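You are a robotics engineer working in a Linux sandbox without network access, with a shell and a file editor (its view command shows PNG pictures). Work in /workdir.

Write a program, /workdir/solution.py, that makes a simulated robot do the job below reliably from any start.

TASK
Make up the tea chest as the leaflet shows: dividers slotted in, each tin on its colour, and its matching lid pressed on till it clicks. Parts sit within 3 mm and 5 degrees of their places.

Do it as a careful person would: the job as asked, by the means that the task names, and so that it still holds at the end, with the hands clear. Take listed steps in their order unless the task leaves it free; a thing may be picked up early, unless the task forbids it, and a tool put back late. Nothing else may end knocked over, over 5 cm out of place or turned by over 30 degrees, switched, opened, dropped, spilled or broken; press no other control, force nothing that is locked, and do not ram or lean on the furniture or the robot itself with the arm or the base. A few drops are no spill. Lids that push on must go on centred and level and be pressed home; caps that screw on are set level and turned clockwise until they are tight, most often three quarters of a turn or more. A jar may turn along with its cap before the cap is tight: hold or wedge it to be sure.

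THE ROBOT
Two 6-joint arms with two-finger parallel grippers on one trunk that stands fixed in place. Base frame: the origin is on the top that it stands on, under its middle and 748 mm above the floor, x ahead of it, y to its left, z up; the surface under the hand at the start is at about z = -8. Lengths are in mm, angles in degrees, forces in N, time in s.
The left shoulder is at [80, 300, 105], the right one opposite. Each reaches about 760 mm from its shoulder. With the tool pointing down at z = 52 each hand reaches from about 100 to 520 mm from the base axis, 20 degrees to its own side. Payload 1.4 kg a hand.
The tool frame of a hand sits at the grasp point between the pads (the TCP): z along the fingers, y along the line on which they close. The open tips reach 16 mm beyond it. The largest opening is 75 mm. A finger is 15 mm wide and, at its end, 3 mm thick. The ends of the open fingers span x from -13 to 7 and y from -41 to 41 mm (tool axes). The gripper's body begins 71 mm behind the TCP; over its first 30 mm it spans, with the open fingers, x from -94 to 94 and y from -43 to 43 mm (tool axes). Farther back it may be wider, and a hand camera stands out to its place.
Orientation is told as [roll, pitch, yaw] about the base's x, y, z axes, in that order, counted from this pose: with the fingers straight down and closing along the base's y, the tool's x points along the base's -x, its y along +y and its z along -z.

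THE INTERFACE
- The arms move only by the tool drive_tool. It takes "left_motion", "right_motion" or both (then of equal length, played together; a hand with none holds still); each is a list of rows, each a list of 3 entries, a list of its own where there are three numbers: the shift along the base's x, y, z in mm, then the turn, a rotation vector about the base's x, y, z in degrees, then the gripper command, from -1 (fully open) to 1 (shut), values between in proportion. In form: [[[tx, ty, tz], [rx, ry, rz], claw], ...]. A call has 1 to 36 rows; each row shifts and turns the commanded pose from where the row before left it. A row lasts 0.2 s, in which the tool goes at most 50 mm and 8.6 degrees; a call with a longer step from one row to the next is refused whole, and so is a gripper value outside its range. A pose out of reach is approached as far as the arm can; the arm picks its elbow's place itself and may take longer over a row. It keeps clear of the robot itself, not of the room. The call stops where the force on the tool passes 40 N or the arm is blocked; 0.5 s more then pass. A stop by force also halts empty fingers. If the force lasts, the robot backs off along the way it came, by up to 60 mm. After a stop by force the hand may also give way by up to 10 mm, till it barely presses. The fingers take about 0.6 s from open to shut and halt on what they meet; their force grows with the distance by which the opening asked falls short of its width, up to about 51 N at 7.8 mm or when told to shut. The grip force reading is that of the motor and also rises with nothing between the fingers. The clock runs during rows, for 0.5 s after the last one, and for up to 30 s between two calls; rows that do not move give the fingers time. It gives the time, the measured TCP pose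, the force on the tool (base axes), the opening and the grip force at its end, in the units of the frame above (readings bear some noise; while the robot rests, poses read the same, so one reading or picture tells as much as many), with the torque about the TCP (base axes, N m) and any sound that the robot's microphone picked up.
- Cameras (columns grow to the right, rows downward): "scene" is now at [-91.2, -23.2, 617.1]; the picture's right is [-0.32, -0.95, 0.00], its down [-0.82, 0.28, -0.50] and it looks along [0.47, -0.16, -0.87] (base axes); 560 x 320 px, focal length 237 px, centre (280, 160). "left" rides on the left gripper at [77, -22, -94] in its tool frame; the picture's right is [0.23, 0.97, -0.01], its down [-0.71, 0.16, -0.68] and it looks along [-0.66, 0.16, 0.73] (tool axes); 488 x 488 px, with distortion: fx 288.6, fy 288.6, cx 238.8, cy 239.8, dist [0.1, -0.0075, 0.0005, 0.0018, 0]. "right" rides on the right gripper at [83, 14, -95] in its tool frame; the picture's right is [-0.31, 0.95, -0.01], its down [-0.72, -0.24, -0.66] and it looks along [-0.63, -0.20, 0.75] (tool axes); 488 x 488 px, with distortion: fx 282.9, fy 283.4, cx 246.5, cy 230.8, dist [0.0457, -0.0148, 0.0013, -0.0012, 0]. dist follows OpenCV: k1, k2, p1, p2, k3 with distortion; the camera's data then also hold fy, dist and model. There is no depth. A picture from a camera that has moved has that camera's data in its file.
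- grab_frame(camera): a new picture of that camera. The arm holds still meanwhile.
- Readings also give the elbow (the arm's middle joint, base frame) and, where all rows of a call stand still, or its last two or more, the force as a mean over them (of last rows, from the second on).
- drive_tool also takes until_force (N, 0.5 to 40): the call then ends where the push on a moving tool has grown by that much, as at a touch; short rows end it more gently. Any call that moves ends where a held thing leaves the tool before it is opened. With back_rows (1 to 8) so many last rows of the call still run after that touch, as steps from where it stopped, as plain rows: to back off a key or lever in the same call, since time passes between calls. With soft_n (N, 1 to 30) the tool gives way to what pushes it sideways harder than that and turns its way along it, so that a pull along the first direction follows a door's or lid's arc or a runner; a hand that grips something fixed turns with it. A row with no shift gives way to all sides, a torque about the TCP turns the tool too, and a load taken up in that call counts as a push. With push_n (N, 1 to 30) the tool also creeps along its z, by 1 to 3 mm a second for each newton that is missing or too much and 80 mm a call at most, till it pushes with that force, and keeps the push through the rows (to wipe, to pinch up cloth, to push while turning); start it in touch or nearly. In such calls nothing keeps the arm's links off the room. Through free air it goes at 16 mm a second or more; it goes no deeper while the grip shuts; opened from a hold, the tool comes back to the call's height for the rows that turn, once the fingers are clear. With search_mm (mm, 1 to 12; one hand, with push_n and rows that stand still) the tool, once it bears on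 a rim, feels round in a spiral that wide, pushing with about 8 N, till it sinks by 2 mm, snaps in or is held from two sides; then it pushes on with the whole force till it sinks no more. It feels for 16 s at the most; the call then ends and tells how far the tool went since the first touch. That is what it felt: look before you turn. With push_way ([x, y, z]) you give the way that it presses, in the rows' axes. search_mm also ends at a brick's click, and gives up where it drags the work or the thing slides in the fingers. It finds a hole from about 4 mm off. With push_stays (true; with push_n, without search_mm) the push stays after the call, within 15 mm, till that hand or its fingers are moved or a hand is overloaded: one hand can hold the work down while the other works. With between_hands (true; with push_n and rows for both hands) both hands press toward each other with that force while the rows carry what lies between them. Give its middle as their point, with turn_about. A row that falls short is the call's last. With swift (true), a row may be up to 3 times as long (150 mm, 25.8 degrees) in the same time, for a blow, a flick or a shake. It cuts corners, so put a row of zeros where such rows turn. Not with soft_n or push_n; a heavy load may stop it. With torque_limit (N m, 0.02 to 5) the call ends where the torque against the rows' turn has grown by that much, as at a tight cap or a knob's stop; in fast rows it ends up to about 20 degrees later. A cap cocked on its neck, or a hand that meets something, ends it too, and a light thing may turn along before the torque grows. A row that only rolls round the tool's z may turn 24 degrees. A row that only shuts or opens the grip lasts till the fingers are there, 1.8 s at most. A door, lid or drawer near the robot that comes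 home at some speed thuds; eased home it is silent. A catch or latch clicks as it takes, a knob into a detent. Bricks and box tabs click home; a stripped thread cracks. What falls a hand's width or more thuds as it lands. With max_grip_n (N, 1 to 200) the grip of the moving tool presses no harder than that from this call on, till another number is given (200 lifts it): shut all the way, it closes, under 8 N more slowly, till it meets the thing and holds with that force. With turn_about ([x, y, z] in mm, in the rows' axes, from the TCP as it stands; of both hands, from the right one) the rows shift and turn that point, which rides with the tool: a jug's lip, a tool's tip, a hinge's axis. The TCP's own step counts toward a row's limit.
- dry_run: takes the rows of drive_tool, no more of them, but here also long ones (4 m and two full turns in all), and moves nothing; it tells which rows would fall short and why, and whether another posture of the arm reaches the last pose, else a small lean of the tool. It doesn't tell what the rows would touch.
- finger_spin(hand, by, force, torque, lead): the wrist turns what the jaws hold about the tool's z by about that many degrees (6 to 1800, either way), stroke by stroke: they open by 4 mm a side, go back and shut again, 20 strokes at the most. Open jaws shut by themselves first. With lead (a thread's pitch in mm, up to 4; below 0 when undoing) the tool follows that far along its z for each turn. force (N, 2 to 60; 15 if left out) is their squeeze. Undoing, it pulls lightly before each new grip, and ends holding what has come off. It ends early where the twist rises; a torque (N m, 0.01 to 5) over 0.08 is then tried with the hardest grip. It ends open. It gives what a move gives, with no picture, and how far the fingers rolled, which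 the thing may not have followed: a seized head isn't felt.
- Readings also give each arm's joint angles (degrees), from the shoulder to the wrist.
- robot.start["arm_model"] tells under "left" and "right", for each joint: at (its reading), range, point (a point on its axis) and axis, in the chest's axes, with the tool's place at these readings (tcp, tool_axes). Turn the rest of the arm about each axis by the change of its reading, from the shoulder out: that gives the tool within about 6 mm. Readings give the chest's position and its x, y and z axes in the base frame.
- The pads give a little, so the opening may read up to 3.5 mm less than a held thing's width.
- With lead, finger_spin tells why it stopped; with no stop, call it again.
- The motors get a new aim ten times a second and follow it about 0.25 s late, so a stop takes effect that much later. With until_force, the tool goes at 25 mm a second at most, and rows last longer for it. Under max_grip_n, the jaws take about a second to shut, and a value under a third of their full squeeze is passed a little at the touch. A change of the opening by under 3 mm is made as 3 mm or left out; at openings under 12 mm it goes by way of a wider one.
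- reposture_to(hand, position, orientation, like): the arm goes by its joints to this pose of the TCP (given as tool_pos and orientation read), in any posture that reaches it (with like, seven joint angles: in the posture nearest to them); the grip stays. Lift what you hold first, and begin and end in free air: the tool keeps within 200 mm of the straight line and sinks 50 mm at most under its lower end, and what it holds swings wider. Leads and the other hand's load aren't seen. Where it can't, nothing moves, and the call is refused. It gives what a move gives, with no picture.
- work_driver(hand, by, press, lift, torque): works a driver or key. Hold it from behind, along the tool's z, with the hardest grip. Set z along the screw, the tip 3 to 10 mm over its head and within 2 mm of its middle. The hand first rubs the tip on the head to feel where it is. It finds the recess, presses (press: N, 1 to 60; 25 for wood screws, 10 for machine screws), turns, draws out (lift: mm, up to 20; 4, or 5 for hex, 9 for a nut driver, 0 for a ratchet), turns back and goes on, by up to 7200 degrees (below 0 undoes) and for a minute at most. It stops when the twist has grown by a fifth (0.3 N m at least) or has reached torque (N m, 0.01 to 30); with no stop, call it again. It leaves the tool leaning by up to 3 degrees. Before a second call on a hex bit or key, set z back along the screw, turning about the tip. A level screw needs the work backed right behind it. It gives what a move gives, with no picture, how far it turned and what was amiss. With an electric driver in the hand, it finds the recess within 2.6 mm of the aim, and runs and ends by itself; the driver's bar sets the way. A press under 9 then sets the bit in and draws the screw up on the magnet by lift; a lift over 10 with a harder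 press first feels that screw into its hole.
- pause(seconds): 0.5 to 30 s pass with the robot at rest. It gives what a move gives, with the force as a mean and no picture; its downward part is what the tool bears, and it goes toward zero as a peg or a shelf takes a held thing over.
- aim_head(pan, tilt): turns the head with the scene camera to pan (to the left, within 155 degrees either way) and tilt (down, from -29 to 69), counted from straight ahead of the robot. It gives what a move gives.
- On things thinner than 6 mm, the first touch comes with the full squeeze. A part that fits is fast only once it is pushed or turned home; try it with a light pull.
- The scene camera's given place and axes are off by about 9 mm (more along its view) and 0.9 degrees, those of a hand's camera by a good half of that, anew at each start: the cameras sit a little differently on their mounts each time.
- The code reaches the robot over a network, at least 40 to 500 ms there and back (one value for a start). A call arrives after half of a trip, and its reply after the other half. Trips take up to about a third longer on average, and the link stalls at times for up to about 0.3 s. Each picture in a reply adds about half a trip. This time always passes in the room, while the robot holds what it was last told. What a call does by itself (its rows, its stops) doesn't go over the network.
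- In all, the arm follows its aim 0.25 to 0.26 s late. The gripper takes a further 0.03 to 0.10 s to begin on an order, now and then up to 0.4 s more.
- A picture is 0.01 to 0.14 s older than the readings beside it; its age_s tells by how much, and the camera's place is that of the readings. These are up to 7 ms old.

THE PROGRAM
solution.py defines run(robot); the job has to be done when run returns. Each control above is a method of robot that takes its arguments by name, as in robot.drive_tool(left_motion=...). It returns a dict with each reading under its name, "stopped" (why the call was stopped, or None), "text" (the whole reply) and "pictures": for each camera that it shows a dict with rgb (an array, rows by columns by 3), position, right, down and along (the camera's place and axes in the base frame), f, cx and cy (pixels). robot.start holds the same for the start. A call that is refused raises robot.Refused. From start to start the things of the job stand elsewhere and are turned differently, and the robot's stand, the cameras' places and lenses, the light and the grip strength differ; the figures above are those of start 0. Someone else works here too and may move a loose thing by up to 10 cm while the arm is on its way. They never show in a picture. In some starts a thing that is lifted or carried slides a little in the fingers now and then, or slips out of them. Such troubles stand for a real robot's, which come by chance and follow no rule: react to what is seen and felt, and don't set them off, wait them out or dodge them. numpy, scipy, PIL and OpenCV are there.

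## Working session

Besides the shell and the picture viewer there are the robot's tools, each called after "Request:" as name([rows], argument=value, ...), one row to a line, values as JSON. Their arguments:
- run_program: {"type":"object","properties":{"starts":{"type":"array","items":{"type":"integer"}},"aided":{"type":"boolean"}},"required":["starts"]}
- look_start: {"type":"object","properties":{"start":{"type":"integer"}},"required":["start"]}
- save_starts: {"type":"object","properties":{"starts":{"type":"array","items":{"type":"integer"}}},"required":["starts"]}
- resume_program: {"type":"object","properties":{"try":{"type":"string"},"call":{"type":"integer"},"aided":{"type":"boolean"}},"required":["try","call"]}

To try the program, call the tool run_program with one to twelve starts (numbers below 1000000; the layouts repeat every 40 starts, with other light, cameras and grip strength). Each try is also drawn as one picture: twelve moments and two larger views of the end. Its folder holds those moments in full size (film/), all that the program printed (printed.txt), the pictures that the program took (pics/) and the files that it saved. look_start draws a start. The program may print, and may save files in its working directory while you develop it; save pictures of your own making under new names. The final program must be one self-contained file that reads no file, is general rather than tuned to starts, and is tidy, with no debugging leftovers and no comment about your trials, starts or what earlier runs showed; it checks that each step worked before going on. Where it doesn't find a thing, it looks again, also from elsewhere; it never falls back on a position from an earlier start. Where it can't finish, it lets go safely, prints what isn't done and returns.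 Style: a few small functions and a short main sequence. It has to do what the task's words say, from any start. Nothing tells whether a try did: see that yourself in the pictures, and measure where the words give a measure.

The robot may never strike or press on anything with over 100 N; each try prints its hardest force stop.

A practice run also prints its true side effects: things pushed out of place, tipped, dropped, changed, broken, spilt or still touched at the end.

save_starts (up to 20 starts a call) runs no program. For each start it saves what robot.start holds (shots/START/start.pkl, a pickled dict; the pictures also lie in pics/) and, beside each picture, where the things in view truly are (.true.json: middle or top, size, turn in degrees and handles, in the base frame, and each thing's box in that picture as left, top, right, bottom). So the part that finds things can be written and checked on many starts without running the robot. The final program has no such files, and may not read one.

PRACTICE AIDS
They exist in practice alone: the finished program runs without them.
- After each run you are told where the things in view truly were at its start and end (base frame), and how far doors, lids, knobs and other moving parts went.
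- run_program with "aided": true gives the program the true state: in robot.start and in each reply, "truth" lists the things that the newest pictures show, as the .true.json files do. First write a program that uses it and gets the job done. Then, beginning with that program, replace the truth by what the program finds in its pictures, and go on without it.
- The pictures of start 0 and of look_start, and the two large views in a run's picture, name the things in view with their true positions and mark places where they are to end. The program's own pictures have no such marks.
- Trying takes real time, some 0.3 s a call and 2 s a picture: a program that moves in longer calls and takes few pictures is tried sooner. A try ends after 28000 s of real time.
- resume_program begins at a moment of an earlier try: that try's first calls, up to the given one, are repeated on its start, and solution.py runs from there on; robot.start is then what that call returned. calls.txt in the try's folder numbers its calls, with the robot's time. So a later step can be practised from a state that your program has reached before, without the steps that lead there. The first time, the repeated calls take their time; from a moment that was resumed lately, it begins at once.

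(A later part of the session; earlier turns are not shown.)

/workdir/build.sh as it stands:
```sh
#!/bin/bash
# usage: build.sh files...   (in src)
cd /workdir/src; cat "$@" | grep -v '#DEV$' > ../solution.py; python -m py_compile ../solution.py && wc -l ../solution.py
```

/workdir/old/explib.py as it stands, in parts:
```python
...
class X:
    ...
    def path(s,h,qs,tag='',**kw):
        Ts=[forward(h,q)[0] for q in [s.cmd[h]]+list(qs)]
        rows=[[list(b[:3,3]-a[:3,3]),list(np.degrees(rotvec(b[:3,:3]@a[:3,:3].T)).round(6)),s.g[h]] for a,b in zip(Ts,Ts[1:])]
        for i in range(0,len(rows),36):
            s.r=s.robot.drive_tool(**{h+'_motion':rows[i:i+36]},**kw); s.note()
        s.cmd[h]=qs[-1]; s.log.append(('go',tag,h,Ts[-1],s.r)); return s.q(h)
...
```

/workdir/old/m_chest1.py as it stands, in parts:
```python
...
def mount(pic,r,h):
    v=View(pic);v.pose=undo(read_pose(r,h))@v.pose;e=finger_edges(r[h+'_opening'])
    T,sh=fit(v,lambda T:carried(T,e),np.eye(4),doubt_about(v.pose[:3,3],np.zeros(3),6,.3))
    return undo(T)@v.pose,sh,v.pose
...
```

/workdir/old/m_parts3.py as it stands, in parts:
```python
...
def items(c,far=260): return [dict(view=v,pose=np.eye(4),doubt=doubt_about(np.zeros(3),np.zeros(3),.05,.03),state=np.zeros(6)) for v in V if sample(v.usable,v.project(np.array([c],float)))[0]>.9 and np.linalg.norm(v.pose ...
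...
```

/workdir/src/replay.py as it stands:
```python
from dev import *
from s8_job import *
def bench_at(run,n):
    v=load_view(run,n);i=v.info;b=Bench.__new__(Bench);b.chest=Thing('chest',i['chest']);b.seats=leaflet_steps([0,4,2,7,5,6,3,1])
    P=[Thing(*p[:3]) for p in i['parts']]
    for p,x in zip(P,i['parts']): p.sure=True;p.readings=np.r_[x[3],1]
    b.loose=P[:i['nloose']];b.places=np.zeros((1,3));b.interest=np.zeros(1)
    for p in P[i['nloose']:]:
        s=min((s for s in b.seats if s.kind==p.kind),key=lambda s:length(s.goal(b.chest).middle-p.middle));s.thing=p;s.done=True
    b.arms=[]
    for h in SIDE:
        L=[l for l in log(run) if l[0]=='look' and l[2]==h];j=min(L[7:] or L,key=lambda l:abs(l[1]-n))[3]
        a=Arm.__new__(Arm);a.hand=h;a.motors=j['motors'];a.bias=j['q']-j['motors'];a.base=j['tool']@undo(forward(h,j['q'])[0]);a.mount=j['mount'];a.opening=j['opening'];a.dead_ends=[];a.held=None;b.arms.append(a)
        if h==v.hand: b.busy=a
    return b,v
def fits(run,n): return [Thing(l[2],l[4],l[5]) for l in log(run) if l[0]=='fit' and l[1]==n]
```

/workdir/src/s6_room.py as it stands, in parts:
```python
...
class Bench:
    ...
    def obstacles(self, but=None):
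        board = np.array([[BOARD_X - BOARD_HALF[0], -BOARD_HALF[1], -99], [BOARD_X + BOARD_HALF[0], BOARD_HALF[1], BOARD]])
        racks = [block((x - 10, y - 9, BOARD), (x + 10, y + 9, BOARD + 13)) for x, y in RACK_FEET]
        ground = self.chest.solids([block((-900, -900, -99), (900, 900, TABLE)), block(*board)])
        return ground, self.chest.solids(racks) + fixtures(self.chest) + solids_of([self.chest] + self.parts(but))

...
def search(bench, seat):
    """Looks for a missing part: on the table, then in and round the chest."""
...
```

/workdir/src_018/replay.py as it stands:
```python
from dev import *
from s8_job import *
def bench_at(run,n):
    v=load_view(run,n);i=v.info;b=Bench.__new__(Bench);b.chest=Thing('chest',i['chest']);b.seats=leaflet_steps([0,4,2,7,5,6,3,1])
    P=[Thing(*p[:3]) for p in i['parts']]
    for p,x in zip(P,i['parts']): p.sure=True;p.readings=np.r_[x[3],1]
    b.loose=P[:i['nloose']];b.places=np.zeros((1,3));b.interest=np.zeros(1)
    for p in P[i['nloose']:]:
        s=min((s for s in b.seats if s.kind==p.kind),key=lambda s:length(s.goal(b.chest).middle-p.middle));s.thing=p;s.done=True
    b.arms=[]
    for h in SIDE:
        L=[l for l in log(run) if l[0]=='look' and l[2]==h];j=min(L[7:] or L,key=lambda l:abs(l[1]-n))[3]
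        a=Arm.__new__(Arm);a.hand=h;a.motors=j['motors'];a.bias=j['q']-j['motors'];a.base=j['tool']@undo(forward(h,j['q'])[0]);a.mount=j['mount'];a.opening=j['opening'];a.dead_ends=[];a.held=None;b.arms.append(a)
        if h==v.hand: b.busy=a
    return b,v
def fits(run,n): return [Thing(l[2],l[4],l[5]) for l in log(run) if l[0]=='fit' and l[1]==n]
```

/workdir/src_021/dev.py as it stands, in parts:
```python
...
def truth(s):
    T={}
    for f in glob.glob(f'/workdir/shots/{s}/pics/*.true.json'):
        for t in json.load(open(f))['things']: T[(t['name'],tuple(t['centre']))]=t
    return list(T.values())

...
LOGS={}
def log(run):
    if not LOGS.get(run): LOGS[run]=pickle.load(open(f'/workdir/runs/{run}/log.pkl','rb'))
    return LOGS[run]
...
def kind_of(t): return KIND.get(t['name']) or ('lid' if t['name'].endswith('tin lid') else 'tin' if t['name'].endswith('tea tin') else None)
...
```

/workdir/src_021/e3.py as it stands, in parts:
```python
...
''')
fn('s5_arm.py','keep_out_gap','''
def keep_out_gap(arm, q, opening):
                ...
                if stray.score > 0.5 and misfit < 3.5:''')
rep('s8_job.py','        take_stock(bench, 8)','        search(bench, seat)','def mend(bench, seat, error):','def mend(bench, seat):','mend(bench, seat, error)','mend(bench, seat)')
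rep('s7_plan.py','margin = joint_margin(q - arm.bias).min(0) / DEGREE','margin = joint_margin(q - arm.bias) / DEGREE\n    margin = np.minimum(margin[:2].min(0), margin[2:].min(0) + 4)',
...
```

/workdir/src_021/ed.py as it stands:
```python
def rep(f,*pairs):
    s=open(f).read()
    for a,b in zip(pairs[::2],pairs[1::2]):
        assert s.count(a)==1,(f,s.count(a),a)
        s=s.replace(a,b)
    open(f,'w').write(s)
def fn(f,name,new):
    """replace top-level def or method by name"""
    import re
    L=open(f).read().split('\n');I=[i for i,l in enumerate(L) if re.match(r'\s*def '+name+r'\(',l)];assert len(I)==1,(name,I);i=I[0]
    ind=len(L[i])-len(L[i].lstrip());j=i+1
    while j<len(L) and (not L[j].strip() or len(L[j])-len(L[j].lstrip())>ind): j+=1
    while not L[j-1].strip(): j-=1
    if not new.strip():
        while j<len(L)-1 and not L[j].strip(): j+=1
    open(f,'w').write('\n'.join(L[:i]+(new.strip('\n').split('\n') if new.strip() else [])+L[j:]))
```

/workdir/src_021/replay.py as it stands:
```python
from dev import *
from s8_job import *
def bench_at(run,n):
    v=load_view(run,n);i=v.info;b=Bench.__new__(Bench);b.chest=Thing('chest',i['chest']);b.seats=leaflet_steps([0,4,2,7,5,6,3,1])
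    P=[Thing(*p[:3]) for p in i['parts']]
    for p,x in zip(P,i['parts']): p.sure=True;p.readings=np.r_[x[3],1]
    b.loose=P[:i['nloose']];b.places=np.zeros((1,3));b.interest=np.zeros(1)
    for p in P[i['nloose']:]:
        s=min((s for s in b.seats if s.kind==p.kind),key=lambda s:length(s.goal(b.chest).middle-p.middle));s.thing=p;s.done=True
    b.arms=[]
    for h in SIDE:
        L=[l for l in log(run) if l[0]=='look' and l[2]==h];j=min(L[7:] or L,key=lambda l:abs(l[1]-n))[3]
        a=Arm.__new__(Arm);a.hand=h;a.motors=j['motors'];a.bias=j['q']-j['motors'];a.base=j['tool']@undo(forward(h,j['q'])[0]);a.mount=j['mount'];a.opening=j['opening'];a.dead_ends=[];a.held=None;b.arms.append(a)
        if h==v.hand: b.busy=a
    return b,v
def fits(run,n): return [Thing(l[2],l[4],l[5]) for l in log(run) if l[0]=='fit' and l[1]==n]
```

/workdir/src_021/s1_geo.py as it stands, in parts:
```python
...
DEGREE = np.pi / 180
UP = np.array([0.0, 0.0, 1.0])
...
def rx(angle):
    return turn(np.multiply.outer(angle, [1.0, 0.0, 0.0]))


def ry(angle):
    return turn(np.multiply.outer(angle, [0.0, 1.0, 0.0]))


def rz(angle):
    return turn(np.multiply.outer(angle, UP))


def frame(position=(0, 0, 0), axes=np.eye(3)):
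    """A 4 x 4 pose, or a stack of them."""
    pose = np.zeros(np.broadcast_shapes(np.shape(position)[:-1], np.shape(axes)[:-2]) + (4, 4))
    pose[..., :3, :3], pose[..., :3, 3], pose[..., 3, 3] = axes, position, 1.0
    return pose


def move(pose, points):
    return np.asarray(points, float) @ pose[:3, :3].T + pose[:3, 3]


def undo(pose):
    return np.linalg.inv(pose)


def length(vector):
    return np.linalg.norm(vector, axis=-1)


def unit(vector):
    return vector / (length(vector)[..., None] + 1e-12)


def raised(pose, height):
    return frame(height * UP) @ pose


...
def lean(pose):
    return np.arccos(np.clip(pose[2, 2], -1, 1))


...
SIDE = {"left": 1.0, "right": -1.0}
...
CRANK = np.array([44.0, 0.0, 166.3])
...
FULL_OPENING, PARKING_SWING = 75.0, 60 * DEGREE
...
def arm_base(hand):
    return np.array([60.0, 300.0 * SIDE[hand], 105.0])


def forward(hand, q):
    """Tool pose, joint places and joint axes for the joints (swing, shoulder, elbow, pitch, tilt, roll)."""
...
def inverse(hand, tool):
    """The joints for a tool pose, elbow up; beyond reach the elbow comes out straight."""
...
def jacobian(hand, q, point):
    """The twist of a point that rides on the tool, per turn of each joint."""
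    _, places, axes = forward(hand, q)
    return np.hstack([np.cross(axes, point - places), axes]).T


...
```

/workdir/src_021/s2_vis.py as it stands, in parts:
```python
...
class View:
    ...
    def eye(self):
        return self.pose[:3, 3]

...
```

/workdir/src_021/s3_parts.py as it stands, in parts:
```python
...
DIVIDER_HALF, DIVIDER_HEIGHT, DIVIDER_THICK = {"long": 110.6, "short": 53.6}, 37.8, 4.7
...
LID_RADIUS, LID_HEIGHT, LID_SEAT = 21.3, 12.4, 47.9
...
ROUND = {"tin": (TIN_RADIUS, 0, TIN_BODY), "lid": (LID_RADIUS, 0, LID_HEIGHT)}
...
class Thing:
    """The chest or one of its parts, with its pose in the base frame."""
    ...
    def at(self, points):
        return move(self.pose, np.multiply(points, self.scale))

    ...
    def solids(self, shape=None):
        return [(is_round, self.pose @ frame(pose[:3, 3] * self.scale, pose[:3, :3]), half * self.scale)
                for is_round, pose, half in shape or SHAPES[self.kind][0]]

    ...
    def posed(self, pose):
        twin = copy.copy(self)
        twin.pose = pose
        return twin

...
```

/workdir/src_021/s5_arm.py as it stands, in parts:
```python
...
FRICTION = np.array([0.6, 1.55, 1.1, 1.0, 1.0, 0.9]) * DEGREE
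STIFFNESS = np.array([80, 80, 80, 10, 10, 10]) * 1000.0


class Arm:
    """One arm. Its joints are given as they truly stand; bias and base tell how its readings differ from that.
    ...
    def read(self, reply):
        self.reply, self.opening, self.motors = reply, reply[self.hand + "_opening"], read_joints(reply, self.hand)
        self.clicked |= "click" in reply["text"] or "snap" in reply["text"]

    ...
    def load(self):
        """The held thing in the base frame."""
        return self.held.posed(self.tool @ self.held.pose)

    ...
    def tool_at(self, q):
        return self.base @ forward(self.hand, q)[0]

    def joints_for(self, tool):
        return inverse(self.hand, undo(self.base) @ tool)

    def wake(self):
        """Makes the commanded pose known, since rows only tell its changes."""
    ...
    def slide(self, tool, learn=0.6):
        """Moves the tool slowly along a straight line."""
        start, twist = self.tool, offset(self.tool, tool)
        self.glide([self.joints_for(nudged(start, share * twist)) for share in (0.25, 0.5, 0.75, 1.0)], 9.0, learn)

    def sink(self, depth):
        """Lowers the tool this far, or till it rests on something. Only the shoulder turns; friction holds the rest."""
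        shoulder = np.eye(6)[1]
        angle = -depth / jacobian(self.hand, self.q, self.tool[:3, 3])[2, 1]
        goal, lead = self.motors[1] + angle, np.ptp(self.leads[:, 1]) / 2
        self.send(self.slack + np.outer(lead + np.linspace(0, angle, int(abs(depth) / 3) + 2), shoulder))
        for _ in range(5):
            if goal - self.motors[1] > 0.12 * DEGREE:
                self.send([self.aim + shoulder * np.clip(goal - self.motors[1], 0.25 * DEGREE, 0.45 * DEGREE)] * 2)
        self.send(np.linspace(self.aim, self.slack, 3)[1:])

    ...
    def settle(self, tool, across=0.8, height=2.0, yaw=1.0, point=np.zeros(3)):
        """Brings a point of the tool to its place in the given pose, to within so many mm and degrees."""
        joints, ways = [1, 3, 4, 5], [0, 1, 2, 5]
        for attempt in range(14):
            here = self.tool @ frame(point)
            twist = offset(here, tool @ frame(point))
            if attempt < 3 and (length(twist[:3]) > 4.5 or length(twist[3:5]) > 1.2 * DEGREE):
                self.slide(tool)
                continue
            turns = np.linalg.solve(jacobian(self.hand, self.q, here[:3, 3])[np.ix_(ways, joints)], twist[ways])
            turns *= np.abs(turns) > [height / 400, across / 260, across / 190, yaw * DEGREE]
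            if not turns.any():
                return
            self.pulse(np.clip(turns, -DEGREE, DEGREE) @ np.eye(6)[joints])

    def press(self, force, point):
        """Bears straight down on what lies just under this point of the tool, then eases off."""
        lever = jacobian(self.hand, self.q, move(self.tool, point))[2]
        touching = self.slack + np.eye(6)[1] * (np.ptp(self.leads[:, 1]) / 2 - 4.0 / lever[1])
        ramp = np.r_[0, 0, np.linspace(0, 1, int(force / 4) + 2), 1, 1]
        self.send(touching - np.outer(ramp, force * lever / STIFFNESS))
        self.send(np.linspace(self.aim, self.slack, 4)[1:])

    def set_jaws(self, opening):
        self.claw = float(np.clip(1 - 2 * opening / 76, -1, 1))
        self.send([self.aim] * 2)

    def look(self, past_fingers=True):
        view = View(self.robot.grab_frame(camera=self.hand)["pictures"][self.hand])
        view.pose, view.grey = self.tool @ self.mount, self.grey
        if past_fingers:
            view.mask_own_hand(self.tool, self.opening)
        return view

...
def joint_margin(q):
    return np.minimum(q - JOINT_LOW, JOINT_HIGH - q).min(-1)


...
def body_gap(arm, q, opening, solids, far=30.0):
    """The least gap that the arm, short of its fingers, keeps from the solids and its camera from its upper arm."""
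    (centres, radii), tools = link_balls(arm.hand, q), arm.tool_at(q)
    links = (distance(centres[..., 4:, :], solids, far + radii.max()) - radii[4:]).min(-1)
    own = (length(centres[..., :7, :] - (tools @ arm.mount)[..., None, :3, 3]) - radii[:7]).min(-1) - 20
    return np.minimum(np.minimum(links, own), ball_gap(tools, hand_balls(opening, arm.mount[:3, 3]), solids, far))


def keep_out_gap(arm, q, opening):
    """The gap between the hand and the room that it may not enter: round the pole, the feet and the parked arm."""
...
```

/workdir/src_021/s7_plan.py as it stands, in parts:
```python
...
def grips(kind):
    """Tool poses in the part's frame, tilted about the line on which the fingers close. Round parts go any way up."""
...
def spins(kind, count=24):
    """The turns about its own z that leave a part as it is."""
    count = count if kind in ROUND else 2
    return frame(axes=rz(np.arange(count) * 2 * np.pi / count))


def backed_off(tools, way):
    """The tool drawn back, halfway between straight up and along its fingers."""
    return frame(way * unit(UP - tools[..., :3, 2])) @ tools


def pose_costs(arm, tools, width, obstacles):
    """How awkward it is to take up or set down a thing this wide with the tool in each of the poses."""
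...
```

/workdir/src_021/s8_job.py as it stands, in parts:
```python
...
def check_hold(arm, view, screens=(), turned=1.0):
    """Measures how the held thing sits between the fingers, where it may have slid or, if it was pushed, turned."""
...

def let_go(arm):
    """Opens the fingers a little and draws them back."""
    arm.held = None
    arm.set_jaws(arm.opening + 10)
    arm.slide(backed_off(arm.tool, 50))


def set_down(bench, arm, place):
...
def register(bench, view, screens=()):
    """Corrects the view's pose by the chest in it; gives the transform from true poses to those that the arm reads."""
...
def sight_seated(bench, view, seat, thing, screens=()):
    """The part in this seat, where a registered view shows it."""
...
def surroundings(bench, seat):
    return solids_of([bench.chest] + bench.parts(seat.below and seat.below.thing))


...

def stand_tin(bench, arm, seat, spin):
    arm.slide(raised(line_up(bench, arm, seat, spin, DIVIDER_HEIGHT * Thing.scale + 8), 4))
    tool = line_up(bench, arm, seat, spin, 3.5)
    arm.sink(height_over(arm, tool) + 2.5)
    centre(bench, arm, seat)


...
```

```bash
cd /workdir/src; export OMP_NUM_THREADS=1; python - <<'E'
from replay import *
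R=pickle.load(open('tin.pkl','rb'))
for r in R[3::15]:
    L=log(r['run']);k=[j for j,l in enumerate(L) if l[0]=='look' and l[1]==r['S'][0]+1][0];S=[l for l in L[k-14:k] if l[0]=='send']
    j=max(j for j,l in enumerate(S[:-1]) if len(l[3])>2);S=S[j:];m0=S[0][2];J=jacobian(r['hand'],m0,forward(r['hand'],m0)[0][:3,3])
    print(r['run'],r['n'],'h',r['hover'][2]-r['free'][2],'lever',J[2,1].round(),*[f'| {(l[3][-1]-m0)[1]/DEGREE:.1f}>{((l[4]-m0)[1:4]/DEGREE).round(2)}' for l in S]);LOGS.clear()
E
```

```text
018_start10 141 h 5.0 lever -396.0 | 2.4>[ 0.79 -0.03 -0.02] | 2.7>[ 0.81 -0.02 -0.02] | 3.1>[ 0.82 -0.01 -0.03] | 3.4>[ 0.83 -0.01 -0.03] | 3.7>[ 0.87 -0.03 -0.02] | 4.0>[ 1.03 -0.3   0.24] | 0.7>[ 0.88 -0.33  0.28]
018_start11 137 h 2.0 lever -375.0 | 2.0>[ 0.39  0.06 -0.03] | 2.3>[ 0.41  0.15 -0.16] | 2.6>[ 0.42  0.15 -0.16] | 2.9>[ 0.63 -0.16  0.12] | 0.4>[ 0.51 -0.26  0.24]
018_start12 226 h nan lever -354.0 | 2.4>[ 0.41  0.1  -0.1 ] | 2.9>[ 0.43  0.12 -0.1 ] | 3.3>[ 0.55  0.01 -0.02] | 3.7>[ 0.84 -0.4   0.37] | 0.9>[ 0.74 -0.49  0.48]
018_start13 141 h nan lever -350.0 | 2.1>[ 0.68  0.03 -0.06] | 2.4>[ 0.69  0.03 -0.07] | 2.7>[ 0.7   0.04 -0.06] | 3.0>[ 0.89 -0.18  0.13] | 0.5>[ 0.77 -0.28  0.24]
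018_start14 130 h nan lever -319.0 | 1.9>[0.62 0.02 0.  ] | 2.3>[0.68 0.   0.02] | 2.7>[0.69 0.01 0.01] | 3.2>[ 0.81 -0.1   0.09] | 3.5>[ 1.31 -0.74  0.55] | 0.7>[ 1.16 -0.75  0.48]
018_start16 71 h 3.0 lever -440.0 | 1.7>[ 0.17  0.04 -0.05] | 2.1>[ 0.47 -0.01  0.  ] | 2.4>[ 0.44  0.04 -0.03] | 2.6>[ 0.64 -0.25  0.19] | 0.1>[ 0.47 -0.25  0.17]
018_start16 227 h nan lever -366.0 | 2.0>[ 0.55 -0.   -0.04] | 2.3>[ 0.57  0.01 -0.04] | 2.6>[ 0.58  0.   -0.05] | 2.9>[ 0.63  0.01 -0.02] | 3.2>[ 0.6   0.03 -0.03] | 3.5>[ 0.66  0.02 -0.03] | 0.3>[ 0.51 -0.01 -0.01]
018_start18 99 h 4.0 lever -426.0 | 2.0>[ 0.6  -0.09  0.11] | 2.3>[ 0.6  -0.05  0.06] | 2.6>[ 0.65 -0.11  0.12] | 2.8>[ 0.6  -0.04  0.06] | 3.1>[ 0.66 -0.1   0.12] | 3.3>[ 0.67 -0.1   0.12] | 0.3>[ 0.56 -0.07  0.06]
018_start19 109 h 3.0 lever -460.0 | 2.0>[ 0.43  0.11 -0.11] | 2.4>[ 0.5   0.16 -0.15] | 2.7>[ 0.52  0.16 -0.16] | 3.0>[ 0.74 -0.19  0.08] | 0.3>[ 0.66 -0.41  0.25]
018_start20 166 h 2.0 lever -334.0 | 1.9>[ 0.38 -0.11  0.11] | 2.3>[ 0.39 -0.11  0.1 ] | 2.7>[ 0.4 -0.1  0.1] | 3.1>[ 0.44 -0.13  0.12] | 3.4>[ 0.6  -0.37  0.33] | 3.7>[ 0.81 -0.68  0.61] | 0.6>[ 0.65 -0.5   0.43]
021_start21 80 h 2.0 lever -432.0 | 2.3>[ 0.4  -0.21  0.18] | 2.6>[ 0.41 -0.21  0.18] | 2.9>[ 0.42 -0.21  0.18] | 3.1>[ 0.41 -0.17  0.12] | 3.4>[ 0.48 -0.26  0.19] | 3.6>[ 0.45 -0.21  0.16] | 0.3>[ 0.3  -0.17  0.13]
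021_start28 138 h 1.0 lever -418.0 | 1.9>[ 0.21  0.09 -0.11] | 2.3>[ 0.38 -0.13  0.08] | 2.5>[ 0.36 -0.09  0.03] | 2.8>[ 0.36 -0.1   0.03] | 3.0>[ 0.45 -0.16  0.07] | 3.3>[ 0.49 -0.22  0.08] | 0.1>[ 0.35 -0.37  0.16]
021_start28 312 h nan lever -364.0 | 2.3>[ 0.51  0.15 -0.15] | 2.7>[ 0.56  0.17 -0.2 ] | 3.2>[ 0.58  0.18 -0.2 ] | 3.6>[ 0.81 -0.1   0.09] | 3.9>[ 0.86 -0.13  0.1 ] | 4.1>[ 0.87 -0.13  0.09] | 0.8>[ 0.72 -0.28  0.21]
021_start30 145 h nan lever -394.0 | 2.4>[0.31 0.03 0.02] | 2.8>[ 0.64 -0.46  0.42] | 3.1>[ 0.64 -0.46  0.42] | 3.3>[ 0.62 -0.4   0.39] | 3.6>[ 0.63 -0.4   0.39] | 3.8>[ 0.82 -0.68  0.61] | 0.7>[ 0.74 -0.79  0.69]
021_start31 130 h nan lever -335.0 | 2.6>[ 0.44 -0.04  0.1 ] | 3.1>[ 0.47 -0.04  0.09] | 3.5>[ 0.87 -0.58  0.55] | 1.1>[ 0.8  -0.68  0.62]
```

```bash
cd /workdir/src; export OMP_NUM_THREADS=1; cat > t_lid.py <<'E'
from replay import *
import sys,re,collections
N=collections.defaultdict(list);E=[];H=collections.defaultdict(list)
for d in sorted(sum((glob.glob(f'../runs/{a}_start*') for a in sys.argv[1:]),[])):
    run=d.split('/')[-1];L=log(run);TR={l[2]:l[1] for l in L if l[0]=='truth'};LK={l[1]:l for l in L if l[0]=='look'};X=open(d+'/dbg.txt').read();last={}
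    for seg in X.split(' PLAN ')[1:]:
        m=re.search(r'p(\d+)\] INSPECT (\w+) (\w+) \[(.*?)\]',seg)
        if not m or 'SETBACK' in seg[:m.start()]: continue
        s=seg[:m.start()];n=int(m[1]);i=LK[n][3];C=i['chest'];out=unit((i['tool'][:3,3]-arm_base(LK[n][2]))*[1,1,0]);F=np.array([out,np.cross(UP,out)]);e=C[:3,:3]@np.array(m[4].split(),float)
        kind=m[2] if m[3]=='divider' else m[3]
        if kind=='tin': last[m[2]]=e;N['tin sinks'].append(s.count(' sink '));H['tin est'].append(F@e);continue
        if kind=='lid' and ' press ' not in s: H['lid mend'].append(F@e);continue
        N[kind].append(s.split(' press ')[0].count(' sink '))
        if kind=='lid':
            N['presses'].append(s.count(' press '));N['centrings'].append(s.split(' press ')[-1].count(' sink '));H['lid est'].append(F@e)
            k=int(re.search(r'p(\d+)\]   sink',s)[1]);p=int(re.search(r'p(\d+)\]   press',s)[1]);g=lambda k,nm:next((np.array(t['centre']) for t in TR.get(k,[]) if t['name']==m[2]+nm),np.full(3,np.nan))
            H['lid hover-tin'].append(F@(g(k,' tin lid')-g(k,' tea tin')));H['tin moved by sink'].append(F@(g(p,' tea tin')-g(k,' tea tin')));H['tin moved by press'].append(F@(g(p+1,' tin lid')-g(p,' tea tin')));H['release'].append(F@(g(n,' tin lid')-g(n-1,' tin lid')))
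    LOGS.clear()
for k,v in N.items(): print(k,np.bincount(v))
for k,v in H.items():
    v=np.array(v);v=v[np.isfinite(v).all(1)]
    if len(v): print(k,len(v),v.mean(0),v.std(0),np.percentile(length(v),[50,90,100]))
E
python t_lid.py 018
```

```text
long [ 0 12]
short [ 0 35  0  0  0  1]
tin sinks [ 0 77 41 19 15]
lid [ 0 86  4]
presses [ 0  0 79 11]
centrings [35 38  9  8]
tin est 152 [-1.48  0.04] [1.17 0.66] [1.6  2.95 6.13]
lid est 90 [-1.1   0.02] [1.34 0.76] [1.36 2.85 8.09]
lid hover-tin 63 [0.05 0.22] [1.06 0.68] [1.   2.   2.83]
tin moved by sink 90 [-0.02  0.03] [0.85 0.43] [0.   1.41 3.16]
tin moved by press 62 [0.99 0.12] [1.96 0.62] [ 1.    1.41 15.3 ]
release 57 [-0.63  0.04] [0.82 0.64] [1.   1.65 3.16]
lid mend 37 [-1.49  0.14] [1.18 0.92] [1.65 3.2  6.04]
```

```bash
cd /workdir/src; export OMP_NUM_THREADS=1; python - <<'E'
from ed import *
rep('s5_arm.py','''    def sink(self, depth):
        """Lowers the tool this far, or till it rests on something. Only the shoulder turns; friction holds the rest."""
        shoulder = np.eye(6)[1]
''','''    def hovering(self, tool, height):
        """The pose from which the tool gets to the given one by sinking this far."""
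        q = self.joints_for(tool)
        return self.tool_at(q + SHOULDER * height / jacobian(self.hand, q, tool[:3, 3])[2, 1])

    def sink(self, depth, pushes=5):
        """Lowers the tool this far, or till it rests on something. Only the shoulder turns; friction holds the rest."""
''','''int(abs(depth) / 3) + 2), shoulder))
        for _ in range(5):''','''int(abs(depth) / 3) + 2), SHOULDER))
        for _ in range(pushes):''','self.aim + shoulder * np.clip','self.aim + SHOULDER * np.clip','self.slack + np.eye(6)[1] * (np.ptp','self.slack + SHOULDER * (np.ptp',
'''10, 10, 10]) * 1000.0
''','''10, 10, 10]) * 1000.0
SHOULDER = np.eye(6)[1]
''','''            if not turns.any():
                return''','''            if not turns.any() or twist[2] < -5:
                return''')
fn('s8_job.py','centre','''
def ease_down(arm, tool, foot):
    """Sets a tin gently on the floor, with its foot, a point of the tool, where this pose has it."""
    arm.settle(arm.hovering(tool, 3.5), 0.4, 1.5, 2.0, foot)
    arm.sink(move(arm.tool - tool, foot)[2] + 0.7, 1)


def centre(bench, arm, seat):
    """Lets a tin, held by its body or its lid, stand free, and shifts it till it stands in the middle of its cell."""
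    goal = seat.goal(bench.chest)
    seat.thing = arm.held.posed(goal.pose)
    for tolerance in (1.1, 1.2, 1.4):
        arm.set_jaws(seat.thing.width + 8)
        view = arm.look()
        found = sight_seated(bench, view, seat, arm.load.posed(undo(register(bench, view)) @ arm.load.pose))
        error = (found.middle - goal.middle) * [1, 1, 0]
        if length(error) < tolerance or found.score < 0.42:
            return
        tool, foot = frame(-error) @ arm.tool, move(undo(arm.tool), arm.load.at(-seat.position[2] * UP))
        arm.set_jaws(0.0)
        arm.slide(raised(tool, 5), 0.0)
        ease_down(arm, tool, foot)
''')
fn('s8_job.py','stand_tin','''
def stand_tin(bench, arm, seat, spin):
    arm.slide(raised(line_up(bench, arm, seat, spin, DIVIDER_HEIGHT * Thing.scale + 8), 5))
    ease_down(arm, take_aim(bench, arm, seat, spin), arm.held.pose[:3, 3])
    centre(bench, arm, seat)
''')
fn('s8_job.py','line_up','''
def take_aim(bench, arm, seat, spin):
    """Looks at the held part and its seat together; gives the tool's pose for the seated part."""
    view = arm.look()
    check_hold(arm, view, surroundings(bench, seat))
    misreading, goal = register(bench, view, arm.load.solids()), seat.goal(bench.chest).pose
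    if seat.kind == "lid":
        tin = sight_seated(bench, view, seat.below, seat.below.thing, arm.load.posed(undo(misreading) @ arm.load.pose).solids())
        goal[:3, 3] = (tin if tin.score > 0.45 and lean(tin.pose) < 0.5 * DEGREE else seat.below.thing).at(LID_SEAT * UP)
    return misreading @ goal @ spin @ undo(arm.held.pose)


def line_up(bench, arm, seat, spin, height, shift=np.zeros(3)):
    """Holds the part exactly over its seat at this height; gives the tool's pose for the seated part."""
    for _ in range(4):
        tool, before = frame(shift) @ take_aim(bench, arm, seat, spin), arm.motors
        arm.settle(raised(tool, height), 0.45, 1.8, 2.0 if seat.kind in ROUND else 0.3, arm.held.pose[:3, 3])
        if np.abs(arm.motors - before).max() < (0.8 if seat.kind == "tin" else 0.3) * DEGREE:
            break
    return tool
''')
fn('s8_job.py','let_go','''
def let_go(arm):
    """Opens the fingers a little and draws them back."""
    width, arm.held = min(arm.opening + 2, arm.held.width if arm.held else FULL_OPENING), None
    arm.set_jaws(width + 8)
    arm.slide(backed_off(arm.tool, 50))
''')
E
python - <<'E'
from replay import *
run='021_start31';L=log(run);k=[j for j,l in enumerate(L) if l[0]=='look' and l[1]==87][0];b,v=bench_at(run,88);a=b.busy
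print(a.bias/DEGREE,a.mount[:3,3])
for l in L[k:k+60]:
    if l[0]=='look': print('look',l[1])
    if l[0]=='look' and l[1]>89: break
    if l[0]=='send':
        q=l[3][np.argmax(length(l[3]-l[2]))];T=forward('left',q)[0];print(len(l[3]),(q/DEGREE).round(),T[:3,3].round(),'cam',move(T,a.mount[:3,3]).round(),'keep',keep_out_gap(a,q+a.bias,l[5]).round(),'body',body_gap(a,q+a.bias,l[5],[]).round(),'got',(l[4]/DEGREE).round())
E
grep -rhoE "row [0-9]+: [^;)]*" ../runs/0{17,18,19,20,21}_*/dbg.txt | sed 's/row [0-9]*: //' | sort | uniq -c; grep -l "robot's body" ../runs/0{17,18,19,20,21}_*/dbg.txt; ls ../probes* ../*.py 2>/dev/null | head -30; ls *.py | tr '\n' ' '
```

```text
[ 0.12 -0.01 -0.19 -0.32  0.21  2.24] [ 74.91 -16.43 -91.9 ]
look 87
9 [ 53. -27. 119.  94.   2. -28.] [135. 357.  99.] cam [142. 289. 197.] keep -4.0 body 30.0 got [ 52. -26. 116.  95.   2. -28.]
look 88
2 [ 53. -26. 118.  95.   2. -28.] [137. 357. 101.] cam [146. 291. 200.] keep 2.0 body 30.0 got [ 52. -26. 116.  95.   2. -29.]
6 [ 53. -24. 122.  91.   1. -28.] [131. 358.  82.] cam [143. 293. 182.] keep -2.0 body 24.0 got [ 53. -25. 119.  93.   2. -28.]
2 [ 53. -22. 120.  94.   2. -28.] [133. 352.  88.] cam [147. 294. 192.] keep -6.0 body 30.0 got [ 53. -24. 119.  93.   2. -28.]
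5 [ 54. -27. 122.  91.   2. -27.] [134. 357.  84.] cam [141. 289. 183.] keep -0.0 body 24.0 got [ 53. -27. 120.  92.   2. -28.]
2 [ 53. -23. 120.  94.   2. -28.] [132. 351.  89.] cam [145. 290. 191.] keep -7.0 body 29.0 got [ 53. -27. 120.  92.   2. -28.]
2 [ 53. -23. 120.  94.   2. -28.] [131. 350.  88.] cam [145. 291. 192.] keep -9.0 body 29.0 got [ 53. -28. 120.  92.   2. -28.]
2 [ 53. -22. 120.  95.   2. -28.] [129. 348.  89.] cam [145. 291. 193.] keep -12.0 body 28.0 got [ 53. -29. 120.  92.   2. -28.]
2 [ 53. -24. 120.  95.   2. -28.] [127. 346.  92.] cam [142. 287. 195.] keep -14.0 body 27.0 got [ 53. -28. 120.  93.   2. -28.]
2 [ 53. -28. 120.  93.   2. -28.] [135. 355.  95.] cam [142. 287. 193.] keep -3.0 body 30.0 got [ 53. -28. 120.  93.   2. -28.]
11 [ 54. -25. 107.  99.   2. -27.] [149. 379. 142.] cam [152. 305. 235.] keep 25.0 body 30.0 got [ 53. -25. 107.  99.   2. -28.]
2 [ 53. -27. 108.  99.   2. -28.] [148. 374. 138.] cam [150. 299. 232.] keep 17.0 body 30.0 got [ 53. -25. 107.  99.   2. -28.]
19 [ 13. -26. 109. 100.  -6.  28.] [155. 361. 139.] cam [ 83. 356. 235.] keep 11.0 body 30.0 got [ 14. -26. 109.  98.  -4.  27.]
look 89
9 [ 16. -28. 120.  94.  -5.  30.] [132. 359.  96.] cam [ 68. 356. 197.] keep -11.0 body 19.0 got [ 16. -27. 116.  96.  -4.  29.]
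2 [ 16. -27. 116.  96.  -4.  29.] [143. 359. 112.] cam [ 75. 355. 211.] keep -0.0 body 24.0 got [ 16. -27. 116.  96.  -4.  29.]
11 [ 14. -24. 103.  99.  -4.  28.] [180. 365. 157.] cam [100. 358. 246.] keep 30.0 body 30.0 got [ 15. -25. 104.  98.  -4.  28.]
2 [ 15. -25. 104.  99.  -4.  28.] [175. 365. 154.] cam [ 95. 359. 244.] keep 30.0 body 30.0 got [ 15. -25. 104.  98.  -4.  28.]
19 [ 54. -24. 109. 100.   3. -27.] [144. 368. 131.] cam [151. 302. 230.] keep 9.0 body 30.0 got [ 54. -24. 109.  98.   2. -26.]
look 90
      1 joint 4 at its end (1 is at the shoulder
      1 the arm is stretched
      3 the arm would meet the other arm
      6 the arm would meet the robot's body
../runs/018_start14/dbg.txt
../runs/018_start20/dbg.txt
../runs/021_start31/dbg.txt
../solution.py
dbg.py dev.py drop.py e1.py e2.py e3.py e4.py e5.py ed.py fake.py plot.py replay.py s1_geo.py s2_vis.py s3_parts.py s4_find.py s5_arm.py s6_room.py s7_plan.py s8_job.py sb.py score.py show.py slips.py t.py t2.py t3.py t_21.py t_bundle.py t_cal.py t_col.py t_col2.py t_col3.py t_col4.py t_div.py t_find.py t_grey.py t_insp.py t_leaf.py t_lid.py t_merge.py t_mock.py t_plan.py t_s3.py t_scan.py t_search.py t_stray.py t_stray2.py t_tin.py where.py x1.py x2.py x3.py 
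```

```bash
cd /workdir/src; export OMP_NUM_THREADS=1; cat t_plan.py; python - <<'E'
from replay import *
o=[]
for s in range(40):
    for t in truth(s):
        if kind_of(t):
            c=np.array(t['centre']);d=min(length((c-arm_base(h))[:2]) for h in SIDE)
            if d<125 or length(c[:2])<130: o.append((round(d),s,t['name'],c[:2].tolist(),t['tilt']))
for x in sorted(o): print(*x)
b,v=bench_at('021_start31',87);a=b.busy;t=min(b.loose,key=lambda t:length(t.middle-[129,359,38]));G=grips('tin');T=t.pose@spins('tin',72)@G[:,None];c=pose_costs(a,T,t.width,b.obstacles(t))
for k in np.argsort(c,None)[:14]:
    i,j=np.unravel_index(k,c.shape);q=a.joints_for(T[i,j]);print(i,c[i,j].round(1),(q/DEGREE).round(),[int(keep_out_gap(a,a.joints_for(x),o)) for x,o in((T[i,j],52),(backed_off(T[i,j],34),75),(raised(T[i,j],60),45))])
E
```

```text
from replay import *
from multiprocessing import Pool
import time
def one(s):
    T=truth(s);R=type('R',(),dict(start=pickle.load(open(f'../shots/{s}/start.pkl','rb'))));b=Bench(R);out=[];b.seats=leaflet_steps([0,4,2,7,5,6,3,1])
    z=[t['foot_top_z'][0]-on_ground(b.chest,b.chest.local(t['centre']))[2] for t in T];b.chest.pose[2,3]+=np.median(z)
    for x in b.seats: x.thing=x.goal(b.chest) if x.kind in DIVIDER_HALF else None
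    for t in T:
        k=kind_of(t)
        if k in ROUND:
            th=Thing(k,frame(t['centre'],rz(t['yaw']*DEGREE)@rx(np.pi/2*(t['tilt']>60)))@frame(-HEIGHT[k]/2*UP));th.col=t['name'].split()[0]
            if not any(length(o.middle-th.middle)<9 for o in b.loose): b.loose.append(th)
    for k in('tin','lid'):
      for t in [t for t in b.loose if t.kind==k]:
        seat=[x for x in b.seats if x.name==f'{t.col} {k}'][0];r=min(length((t.middle-arm_base(h))[:2]) for h in SIDE);P=t.pose
        for yaw in [0]:
            t.pose=frame(t.middle,rz(yaw*DEGREE)@P[:3,:3])@frame(-t.height/2*UP);t0=time.time()
            try:
                a,g,st=plan(b,t,seat);c=pose_costs(a,t.pose@spins(k)@g,t.width,b.obstacles(t)).min()
                if c>3.5 or st and st.on_side: out.append(f'{k}{"L"*t.on_side} r{r:.0f} c{c:.0f} {"via side"*bool(st and st.on_side)} {time.time()-t0:.0f}s')
            except Setback: out.append(f'NO {k}{"L"*t.on_side} {t.middle[:2]} r{r:.0f}')
      b.loose=[t for t in b.loose if t.kind!=k]
    return s,out
if __name__=='__main__':
    with Pool(2) as p:
        for s,o in p.map(one,range(40),1):
            if o: print(s,*o,sep='; ')
88 18 green tea tin [143.0, 330.0] 90
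99 32 blue tea tin [159.0, 306.0] 0
113 8 green tea tin [135.0, 216.0] 19
114 1 blue tin lid [173.0, -284.0] 0
114 5 green tea tin [167.0, 339.0] 90
120 29 purple tea tin [163.0, 362.0] 0
123 29 blue tea tin [179.0, 270.0] 0
124 11 blue tin lid [180.0, -270.0] 0
243 21 red tea tin [95.0, -60.0] 90
5 2.6 [ 52. -25. 125.  86.   2. -27.] [0, -3, 2]
5 2.8 [ 54. -25. 126.  86.   3. -30.] [-1, -5, 1]
6 3.6 [ 48. -32. 127.  85.  -1. -31.] [-4, -7, 0]
5 4.1 [ 56. -26. 126.  86.   3. -33.] [-4, -8, 0]
5 4.2 [ 50. -24. 125.  86.   2. -23.] [0, 0, 4]
4 4.3 [ 54. -15. 122.  87.   4. -20.] [0, 1, 3]
4 4.3 [ 51. -15. 122.  87.   4. -17.] [0, 4, 5]
4 4.5 [ 56. -16. 123.  87.   5. -23.] [0, -1, 2]
4 4.8 [ 49. -14. 121.  87.   3. -15.] [0, 7, 7]
4 4.9 [ 58. -17. 123.  87.   6. -25.] [-1, -4, 1]
4 5.4 [ 61. -18. 124.  87.   6. -28.] [-2, -6, 0]
5 5.5 [ 13. -26. 127.  86.  -5.  34.] [-6, -10, -2]
4 5.8 [ 63. -19. 125.  87.   7. -30.] [-3, -9, 0]
4 5.9 [ 11. -17. 124.  87.  -7.  26.] [-3, -6, 0]
```

```bash
cd /workdir/src; export OMP_NUM_THREADS=1; cat > p_dry.py <<'E'
from s8_job import *  #DEV
import pickle,time
def run(robot):
    out=[];t0=time.time();g=np.random.default_rng(1)
    for hand in SIDE:
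        arm=Arm(robot,hand);arm.wake();n=0
        for opening in (75.,50.):
          arm.set_jaws(opening);here=forward(hand,arm.aim)[0];n=0
          while n<110 and time.time()-t0<1500:
            sw,p,ti,ro=g.uniform([-110,160,-25,-112],[110,205,25,112])*DEGREE;R=rz(sw)@ry(p)@rx(ti)@rz(ro);z=g.uniform(10,130);o=rz(sw)[:,0]
            if n%5==4:
                sw=-SIDE[hand]*g.uniform(45,60)*DEGREE;r=g.uniform(230,370);a=sw-SIDE[hand]*np.arange(50)*6/r;Rs=rz(a)@ry(p-.3)@rx(ti)@rz(ro);P=arm_base(hand)+r*rz(a)[...,0]+Rs@CRANK
            else: Rs=R;P=arm_base(hand)+np.outer(np.arange(330,60,-6),o)+R@CRANK
            P[:,2]=z;T=frame(P,Rs);q=inverse(hand,T);ok=np.cumprod(joint_margin(q)>DEGREE)>0;gap=np.minimum(keep_out_gap(arm,q,opening),body_gap(arm,q,opening,[]))
            if gap[0]<29 or not (gap<0).any(): continue
            i=max(np.argmax(gap<29)-2,0);ok=np.cumprod(joint_margin(q[i:])>DEGREE)>0;T=T[i:][ok][:20]
            if len(T)<5 or gap[i:i+len(T)].min()>-8: continue
            poses=[here,raised(T[0],60),*T];rows=[[s[:3].tolist(),(s[3:]/DEGREE).tolist(),arm.claw] for s in map(offset,poses,poses[1:])]
            try: r=robot.dry_run(**{hand+'_motion':rows})['text']
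            except robot.Refused as e: r='REF '+str(e)
            out.append((hand,opening,np.array(poses),r,arm.mount));n+=1
    pickle.dump(out,open('dry.pkl','wb'));print(len(out),time.time()-t0,out[0][3][:600])
E
../build.sh s[1-9]_*.py p_dry.py; cd /tmp; python - <<'E'
import sys,pickle,time
sys.path.insert(0,'/workdir');import solution as S
class R:
    start=pickle.load(open('/workdir/shots/0/start.pkl','rb'));Refused=KeyError
    def __getattr__(s,k): return lambda **kw:{**R.start,'text':'x','stopped':None}
S.run(R())
E
```

```text
1882 ../solution.py
440 1.2688941955566406 x
```

Request:
run_program(starts=[31], aided=true)

```text
start 31: the program ran to its end; ended at 32 s after 448 calls; force stops 0; side effects: none; picture: runs/022_start31/film.png
truly, at the start (base frame, mm): long divider middle [262.0, 114.0, 28.0], turned 103.0 degrees; short divider middle [186.0, 238.0, 28.0], turned 103.0 degrees; short divider middle [216.0, 104.0, 28.0], turned 103.0 degrees; short divider middle [246.0, -31.0, 28.0], turned 103.0 degrees; black tea tin middle [252.0, 260.0, 37.0], turned 155.0 degrees; yellow tea tin middle [378.0, 415.0, 37.0], turned 69.0 degrees; red tea tin middle [208.0, 520.0, 27.0], turned -93.0 degrees; orange tea tin middle [316.0, 466.0, 37.0], turned -31.0 degrees; green tea tin middle [169.0, 457.0, 37.0], turned -152.0 degrees; white tea tin middle [335.0, 345.0, 37.0], turned 154.0 degrees; purple tea tin middle [381.0, 509.0, 37.0], turned -89.0 degrees; black tin lid middle [287.0, -358.0, 4.0], turned 60.0 degrees; yellow tin lid middle [323.0, -189.0, 15.0], turned -139.0 degrees; blue tin lid middle [531.0, -213.0, 12.0], turned -62.0 degrees; red tin lid middle [542.0, -105.0, 13.0], turned -50.0 degrees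; orange tin lid middle [433.0, -257.0, 4.0], turned 35.0 degrees
truly, at the end (base frame, mm): long divider middle [262.0, 114.0, 28.0], turned 103.0 degrees; short divider middle [186.0, 238.0, 28.0], turned 103.0 degrees; short divider middle [216.0, 104.0, 28.0], turned 103.0 degrees; short divider middle [246.0, -31.0, 28.0], turned 103.0 degrees; black tea tin middle [252.0, 260.0, 37.0], turned 155.0 degrees; yellow tea tin middle [378.0, 415.0, 37.0], turned 69.0 degrees; red tea tin middle [208.0, 520.0, 27.0], turned -93.0 degrees; orange tea tin middle [316.0, 466.0, 37.0], turned -31.0 degrees; green tea tin middle [169.0, 457.0, 37.0], turned -152.0 degrees; white tea tin middle [335.0, 345.0, 37.0], turned 154.0 degrees; purple tea tin middle [381.0, 509.0, 37.0], turned -89.0 degrees; black tin lid middle [287.0, -358.0, 4.0], turned 60.0 degrees; yellow tin lid middle [323.0, -189.0, 15.0], turned -139.0 degrees; blue tin lid middle [531.0, -213.0, 12.0], turned -62.0 degrees; red tin lid middle [542.0, -105.0, 13.0], turned -50.0 degrees; orange tin lid middle [433.0, -257.0, 4.0], turned 35.0 degrees
440 61.584476947784424 left hand would fall short: row 7, 8, 9, 10, 11, 12, 13, 14, 15, 16, 17, 18, 19, 20, 21 (row 7: the arm would meet the robot's body; short by 4.0 mm and 0.0 degrees; no clear posture reaches the last pose from here)
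```

```bash
cd /workdir/src; export OMP_NUM_THREADS=1; cat plot.py | head -40; cat > t_dry.py <<'E'
from replay import *
import re,collections
D=pickle.load(open('../runs/022_start31/dry.pkl','rb'));B=[];N=collections.Counter()
for hand,op,T,txt,mount in D:
    m=re.search(r'\(row (\d+): ([^;]*); short by ([\d.]+)',txt);N[m[2][:30] if m else txt[:30]]+=1
    if m and 'body' in m[2] and int(m[1])>2:
        k=int(m[1]);P=T[k].copy();P[:3,3]-=unit(T[k][:3,3]-T[k-1][:3,3])*min(float(m[3]),6);B.append((hand,op,P,inverse(hand,P),mount[:3,3],np.abs(T[-1][:3,:3]-T[2][:3,:3]).max()>1e-6,T[2:k]))
    elif not m: B.append((hand,op,None,None,mount[:3,3],None,T[2:]))
if __name__=='__main__':
  print(N)
  for pole in(0,1):
    X=[b for b in B if b[2] is not None and b[5]==pole];a=Arm.__new__(Arm);a.bias=0;G=[]
    for b in X: a.hand=b[0];a.mount=frame(b[4]);G.append(keep_out_gap(a,b[3],b[1]))
    print(pole,len(X),np.percentile(G,[0,5,25,50,75,95,100]))
    if not pole:
      for b,g in sorted(zip(X,G),key=lambda x:x[1])[::7]: print(b[0][0],b[1],(b[3]/DEGREE).round(),(b[2][:3,3]-arm_base(b[0])*[1,1,0]).round(),(move(b[2],b[4])-arm_base(b[0])*[1,1,0]).round(),round(g))
E
python t_dry.py
```

```text
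import cv2,numpy as np
COL=[(200,0,0),(0,0,220),(0,150,0),(0,140,200),(160,0,160),(0,0,0)]
def panel(series,title='',w=330,h=230,line=True):
    im=np.full((h,w,3),255,np.uint8)
    X=np.concatenate([s[0] for s in series]);Y=np.concatenate([s[1] for s in series])
    x0,x1,y0,y1=np.nanmin(X),np.nanmax(X)+1e-9,np.nanmin(Y),np.nanmax(Y)+1e-9
    for k,(x,y) in enumerate(series):
        P=np.c_[40+(np.array(x)-x0)/(x1-x0)*(w-48),h-18-(np.array(y)-y0)/(y1-y0)*(h-38)].astype(np.int32)
        if line: cv2.polylines(im,[P],False,COL[k%6],1,cv2.LINE_AA)
        for p in P: cv2.circle(im,tuple(map(int,p)),1 if line else 2,COL[k%6],-1)
    for t,p in((f'{y1:.3g}',(0,24)),(f'{y0:.3g}',(0,h-18)),(f'{x0:.3g}',(36,h-4)),(f'{x1:.3g}',(w-40,h-4)),(title,(60,11))): cv2.putText(im,t,p,0,.38,(0,0,0),1,cv2.LINE_AA)
    return im
def grid(ims,cols,f='/workdir/pics/m.png'):
    ims=list(ims)
    while len(ims)%cols: ims.append(ims[0]*0)
    cv2.imwrite(f,np.vstack([np.hstack(ims[i:i+cols]) for i in range(0,len(ims),cols)]))
Counter({"the arm would meet the robot's": 315, 'joint 4 at its end (1 is at th': 57, 'every row is in reach': 56, 'joint 6 at its end (1 is at th': 12})
0 278 [-24.57 -18.71 -11.42  -6.29   0.15   7.06  23.31]
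l 50.0 [ 55. -10. 126.  79. -24. -76.] [ 48. 119.  22.] [143.  66.  72.] -25
l 75.0 [ 63.  -9. 128.  82.   9.  43.] [33. 76. 30.] [-28.  71. 132.] -21
r 75.0 [-31. -37. 121.  96. -10.  51.] [108.   9. 111.] [108.  71. 211.] -19
l 75.0 [  6. -35. 123.  93. -22.  32.] [ 71.  92. 112.] [  0.  74. 206.] -18
r 75.0 [-13. -47. 131.  79. -19. -53.] [125.  -7.  73.] [ 33. -61. 121.] -15
r 75.0 [-75. -42. 139.  63. -13. -42.] [  45. -139.   32.] [-29. -64.  84.] -14
r 50.0 [ 21. -22. 124.  79.   4. -25.] [128.  18.  61.] [ 61. -16. 151.] -14
l 75.0 [100. -28. 140.  53.  -9.  49.] [-89. 153.  14.] [-103.   62.   89.] -13
l 75.0 [-51. -28. 133.  67.  16.  55.] [  83. -122.   25.] [100. -23.  89.] -13
l 75.0 [ 56. -18. 126.  76.  -9.  65.] [ 27. 153.  46.] [-35. 146. 148.] -12
r 50.0 [ 40. -24. 119.  76.  17.   2.] [150.  65.  88.] [ 54.  46. 154.] -11
r 50.0 [-21. -43. 127.  92. -16. -97.] [108. -37.  79.] [  58. -122.  142.] -11
r 75.0 [-10. -31. 123.  93.  -7. -99.] [117. -44.  78.] [ 100. -128.  158.] -10
l 75.0 [-60. -10. 124.  81.  10.  81.] [  80. -111.   28.] [151. -60. 108.] -10
r 75.0 [  2. -20. 124.  89.   4. -62.] [100. -48.  66.] [ 73. -99. 169.] -9
r 50.0 [-96. -32. 131.  80.  -1. -90.] [ -54. -132.   50.] [-128. -101.  136.] -9
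r 75.0 [ 18. -21. 119.  78.   2.  -9.] [148.  35.  75.] [ 65.  20. 157.] -8
l 50.0 [ 36. -23. 128.  85.  -8. 108.] [ 69. 129.  50.] [ 51. 196. 147.] -8
l 50.0 [-38. -42. 134.  73.  -1.  42.] [118. -48.  51.] [ 70.  34. 122.] -7
l 50.0 [ 77. -24. 138.  62. -13.  87.] [-41. 174.  19.] [-99. 158. 122.] -7
r 75.0 [-24. -14. 127.  69.  10. -24.] [107. -99.  29.] [ 43. -66. 123.] -6
r 75.0 [ -26.  -33.  127.   87.  -11. -110.] [121. -70.  63.] [  87. -155.  136.] -6
l 50.0 [-21. -27. 137.  74.  -7.  53.] [110.  17.  23.] [ 73.  72. 122.] -5
r 50.0 [ -4. -34. 129.  87. -10.  68.] [102.  61.  71.] [102. 121. 172.] -4
r 50.0 [ -68.  -46.  133.   84.  -24. -103.] [  75. -111.   65.] [ -28. -140.  115.] -4
r 50.0 [ 23. -26. 123.  68. -24. -14.] [137. 122.  81.] [ 63.  52. 139.] -3
r 75.0 [  59.  -42.  129.   84.  -20. -106.] [ 59. 131.  73.] [143.  71. 129.] -2
l 75.0 [-33. -18. 126.  86. -22. -75.] [104. -41.  43.] [  55. -135.   98.] -1
r 75.0 [ -7. -47. 142.  68. -19.  57.] [131.  74.  49.] [ 81. 120. 145.] -1
l 50.0 [ -6. -24. 133.  77.  -7. -62.] [103. -30.  24.] [  82. -113.  106.] 0
r 50.0 [ 35. -46. 132.  78.   1.  57.] [84. 99. 66.] [  3. 134. 144.] 0
r 50.0 [  -4.  -49.  139.   73.   -1. -102.] [146. -51.  48.] [ 111. -127.  131.] 1
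r 75.0 [-95. -39. 127.  80.  -9.  47.] [  47. -129.   84.] [104. -78. 173.] 2
l 50.0 [ 26. -30. 127.  64.  22.  32.] [180.  41.  68.] [ 70.  52. 114.] 2
r 75.0 [  12.  -31.  137.   71.    1. -111.] [164. -12.  26.] [182. -83. 117.] 3
l 75.0 [ 72. -45. 133.  76. -20. 104.] [-44. 180. 100.] [-93. 163. 208.] 5
l 50.0 [ 22. -28. 133.  82.  16. -94.] [144. -38.  55.] [192. -69. 159.] 5
r 50.0 [  3. -18. 130.  85.  24. -94.] [ 119. -100.   61.] [ 139. -133.  172.] 6
l 75.0 [ 94. -18. 119.  87. -19. -87.] [-23. 149.  66.] [ 77. 177. 124.] 8
l 75.0 [  3.  -8. 125.  86. -18. 100.] [125.  98.  47.] [162. 146. 150.] 12
1 37 [-74.56 -68.64 -65.01 -52.7  -42.11 -32.66  -9.51]
```

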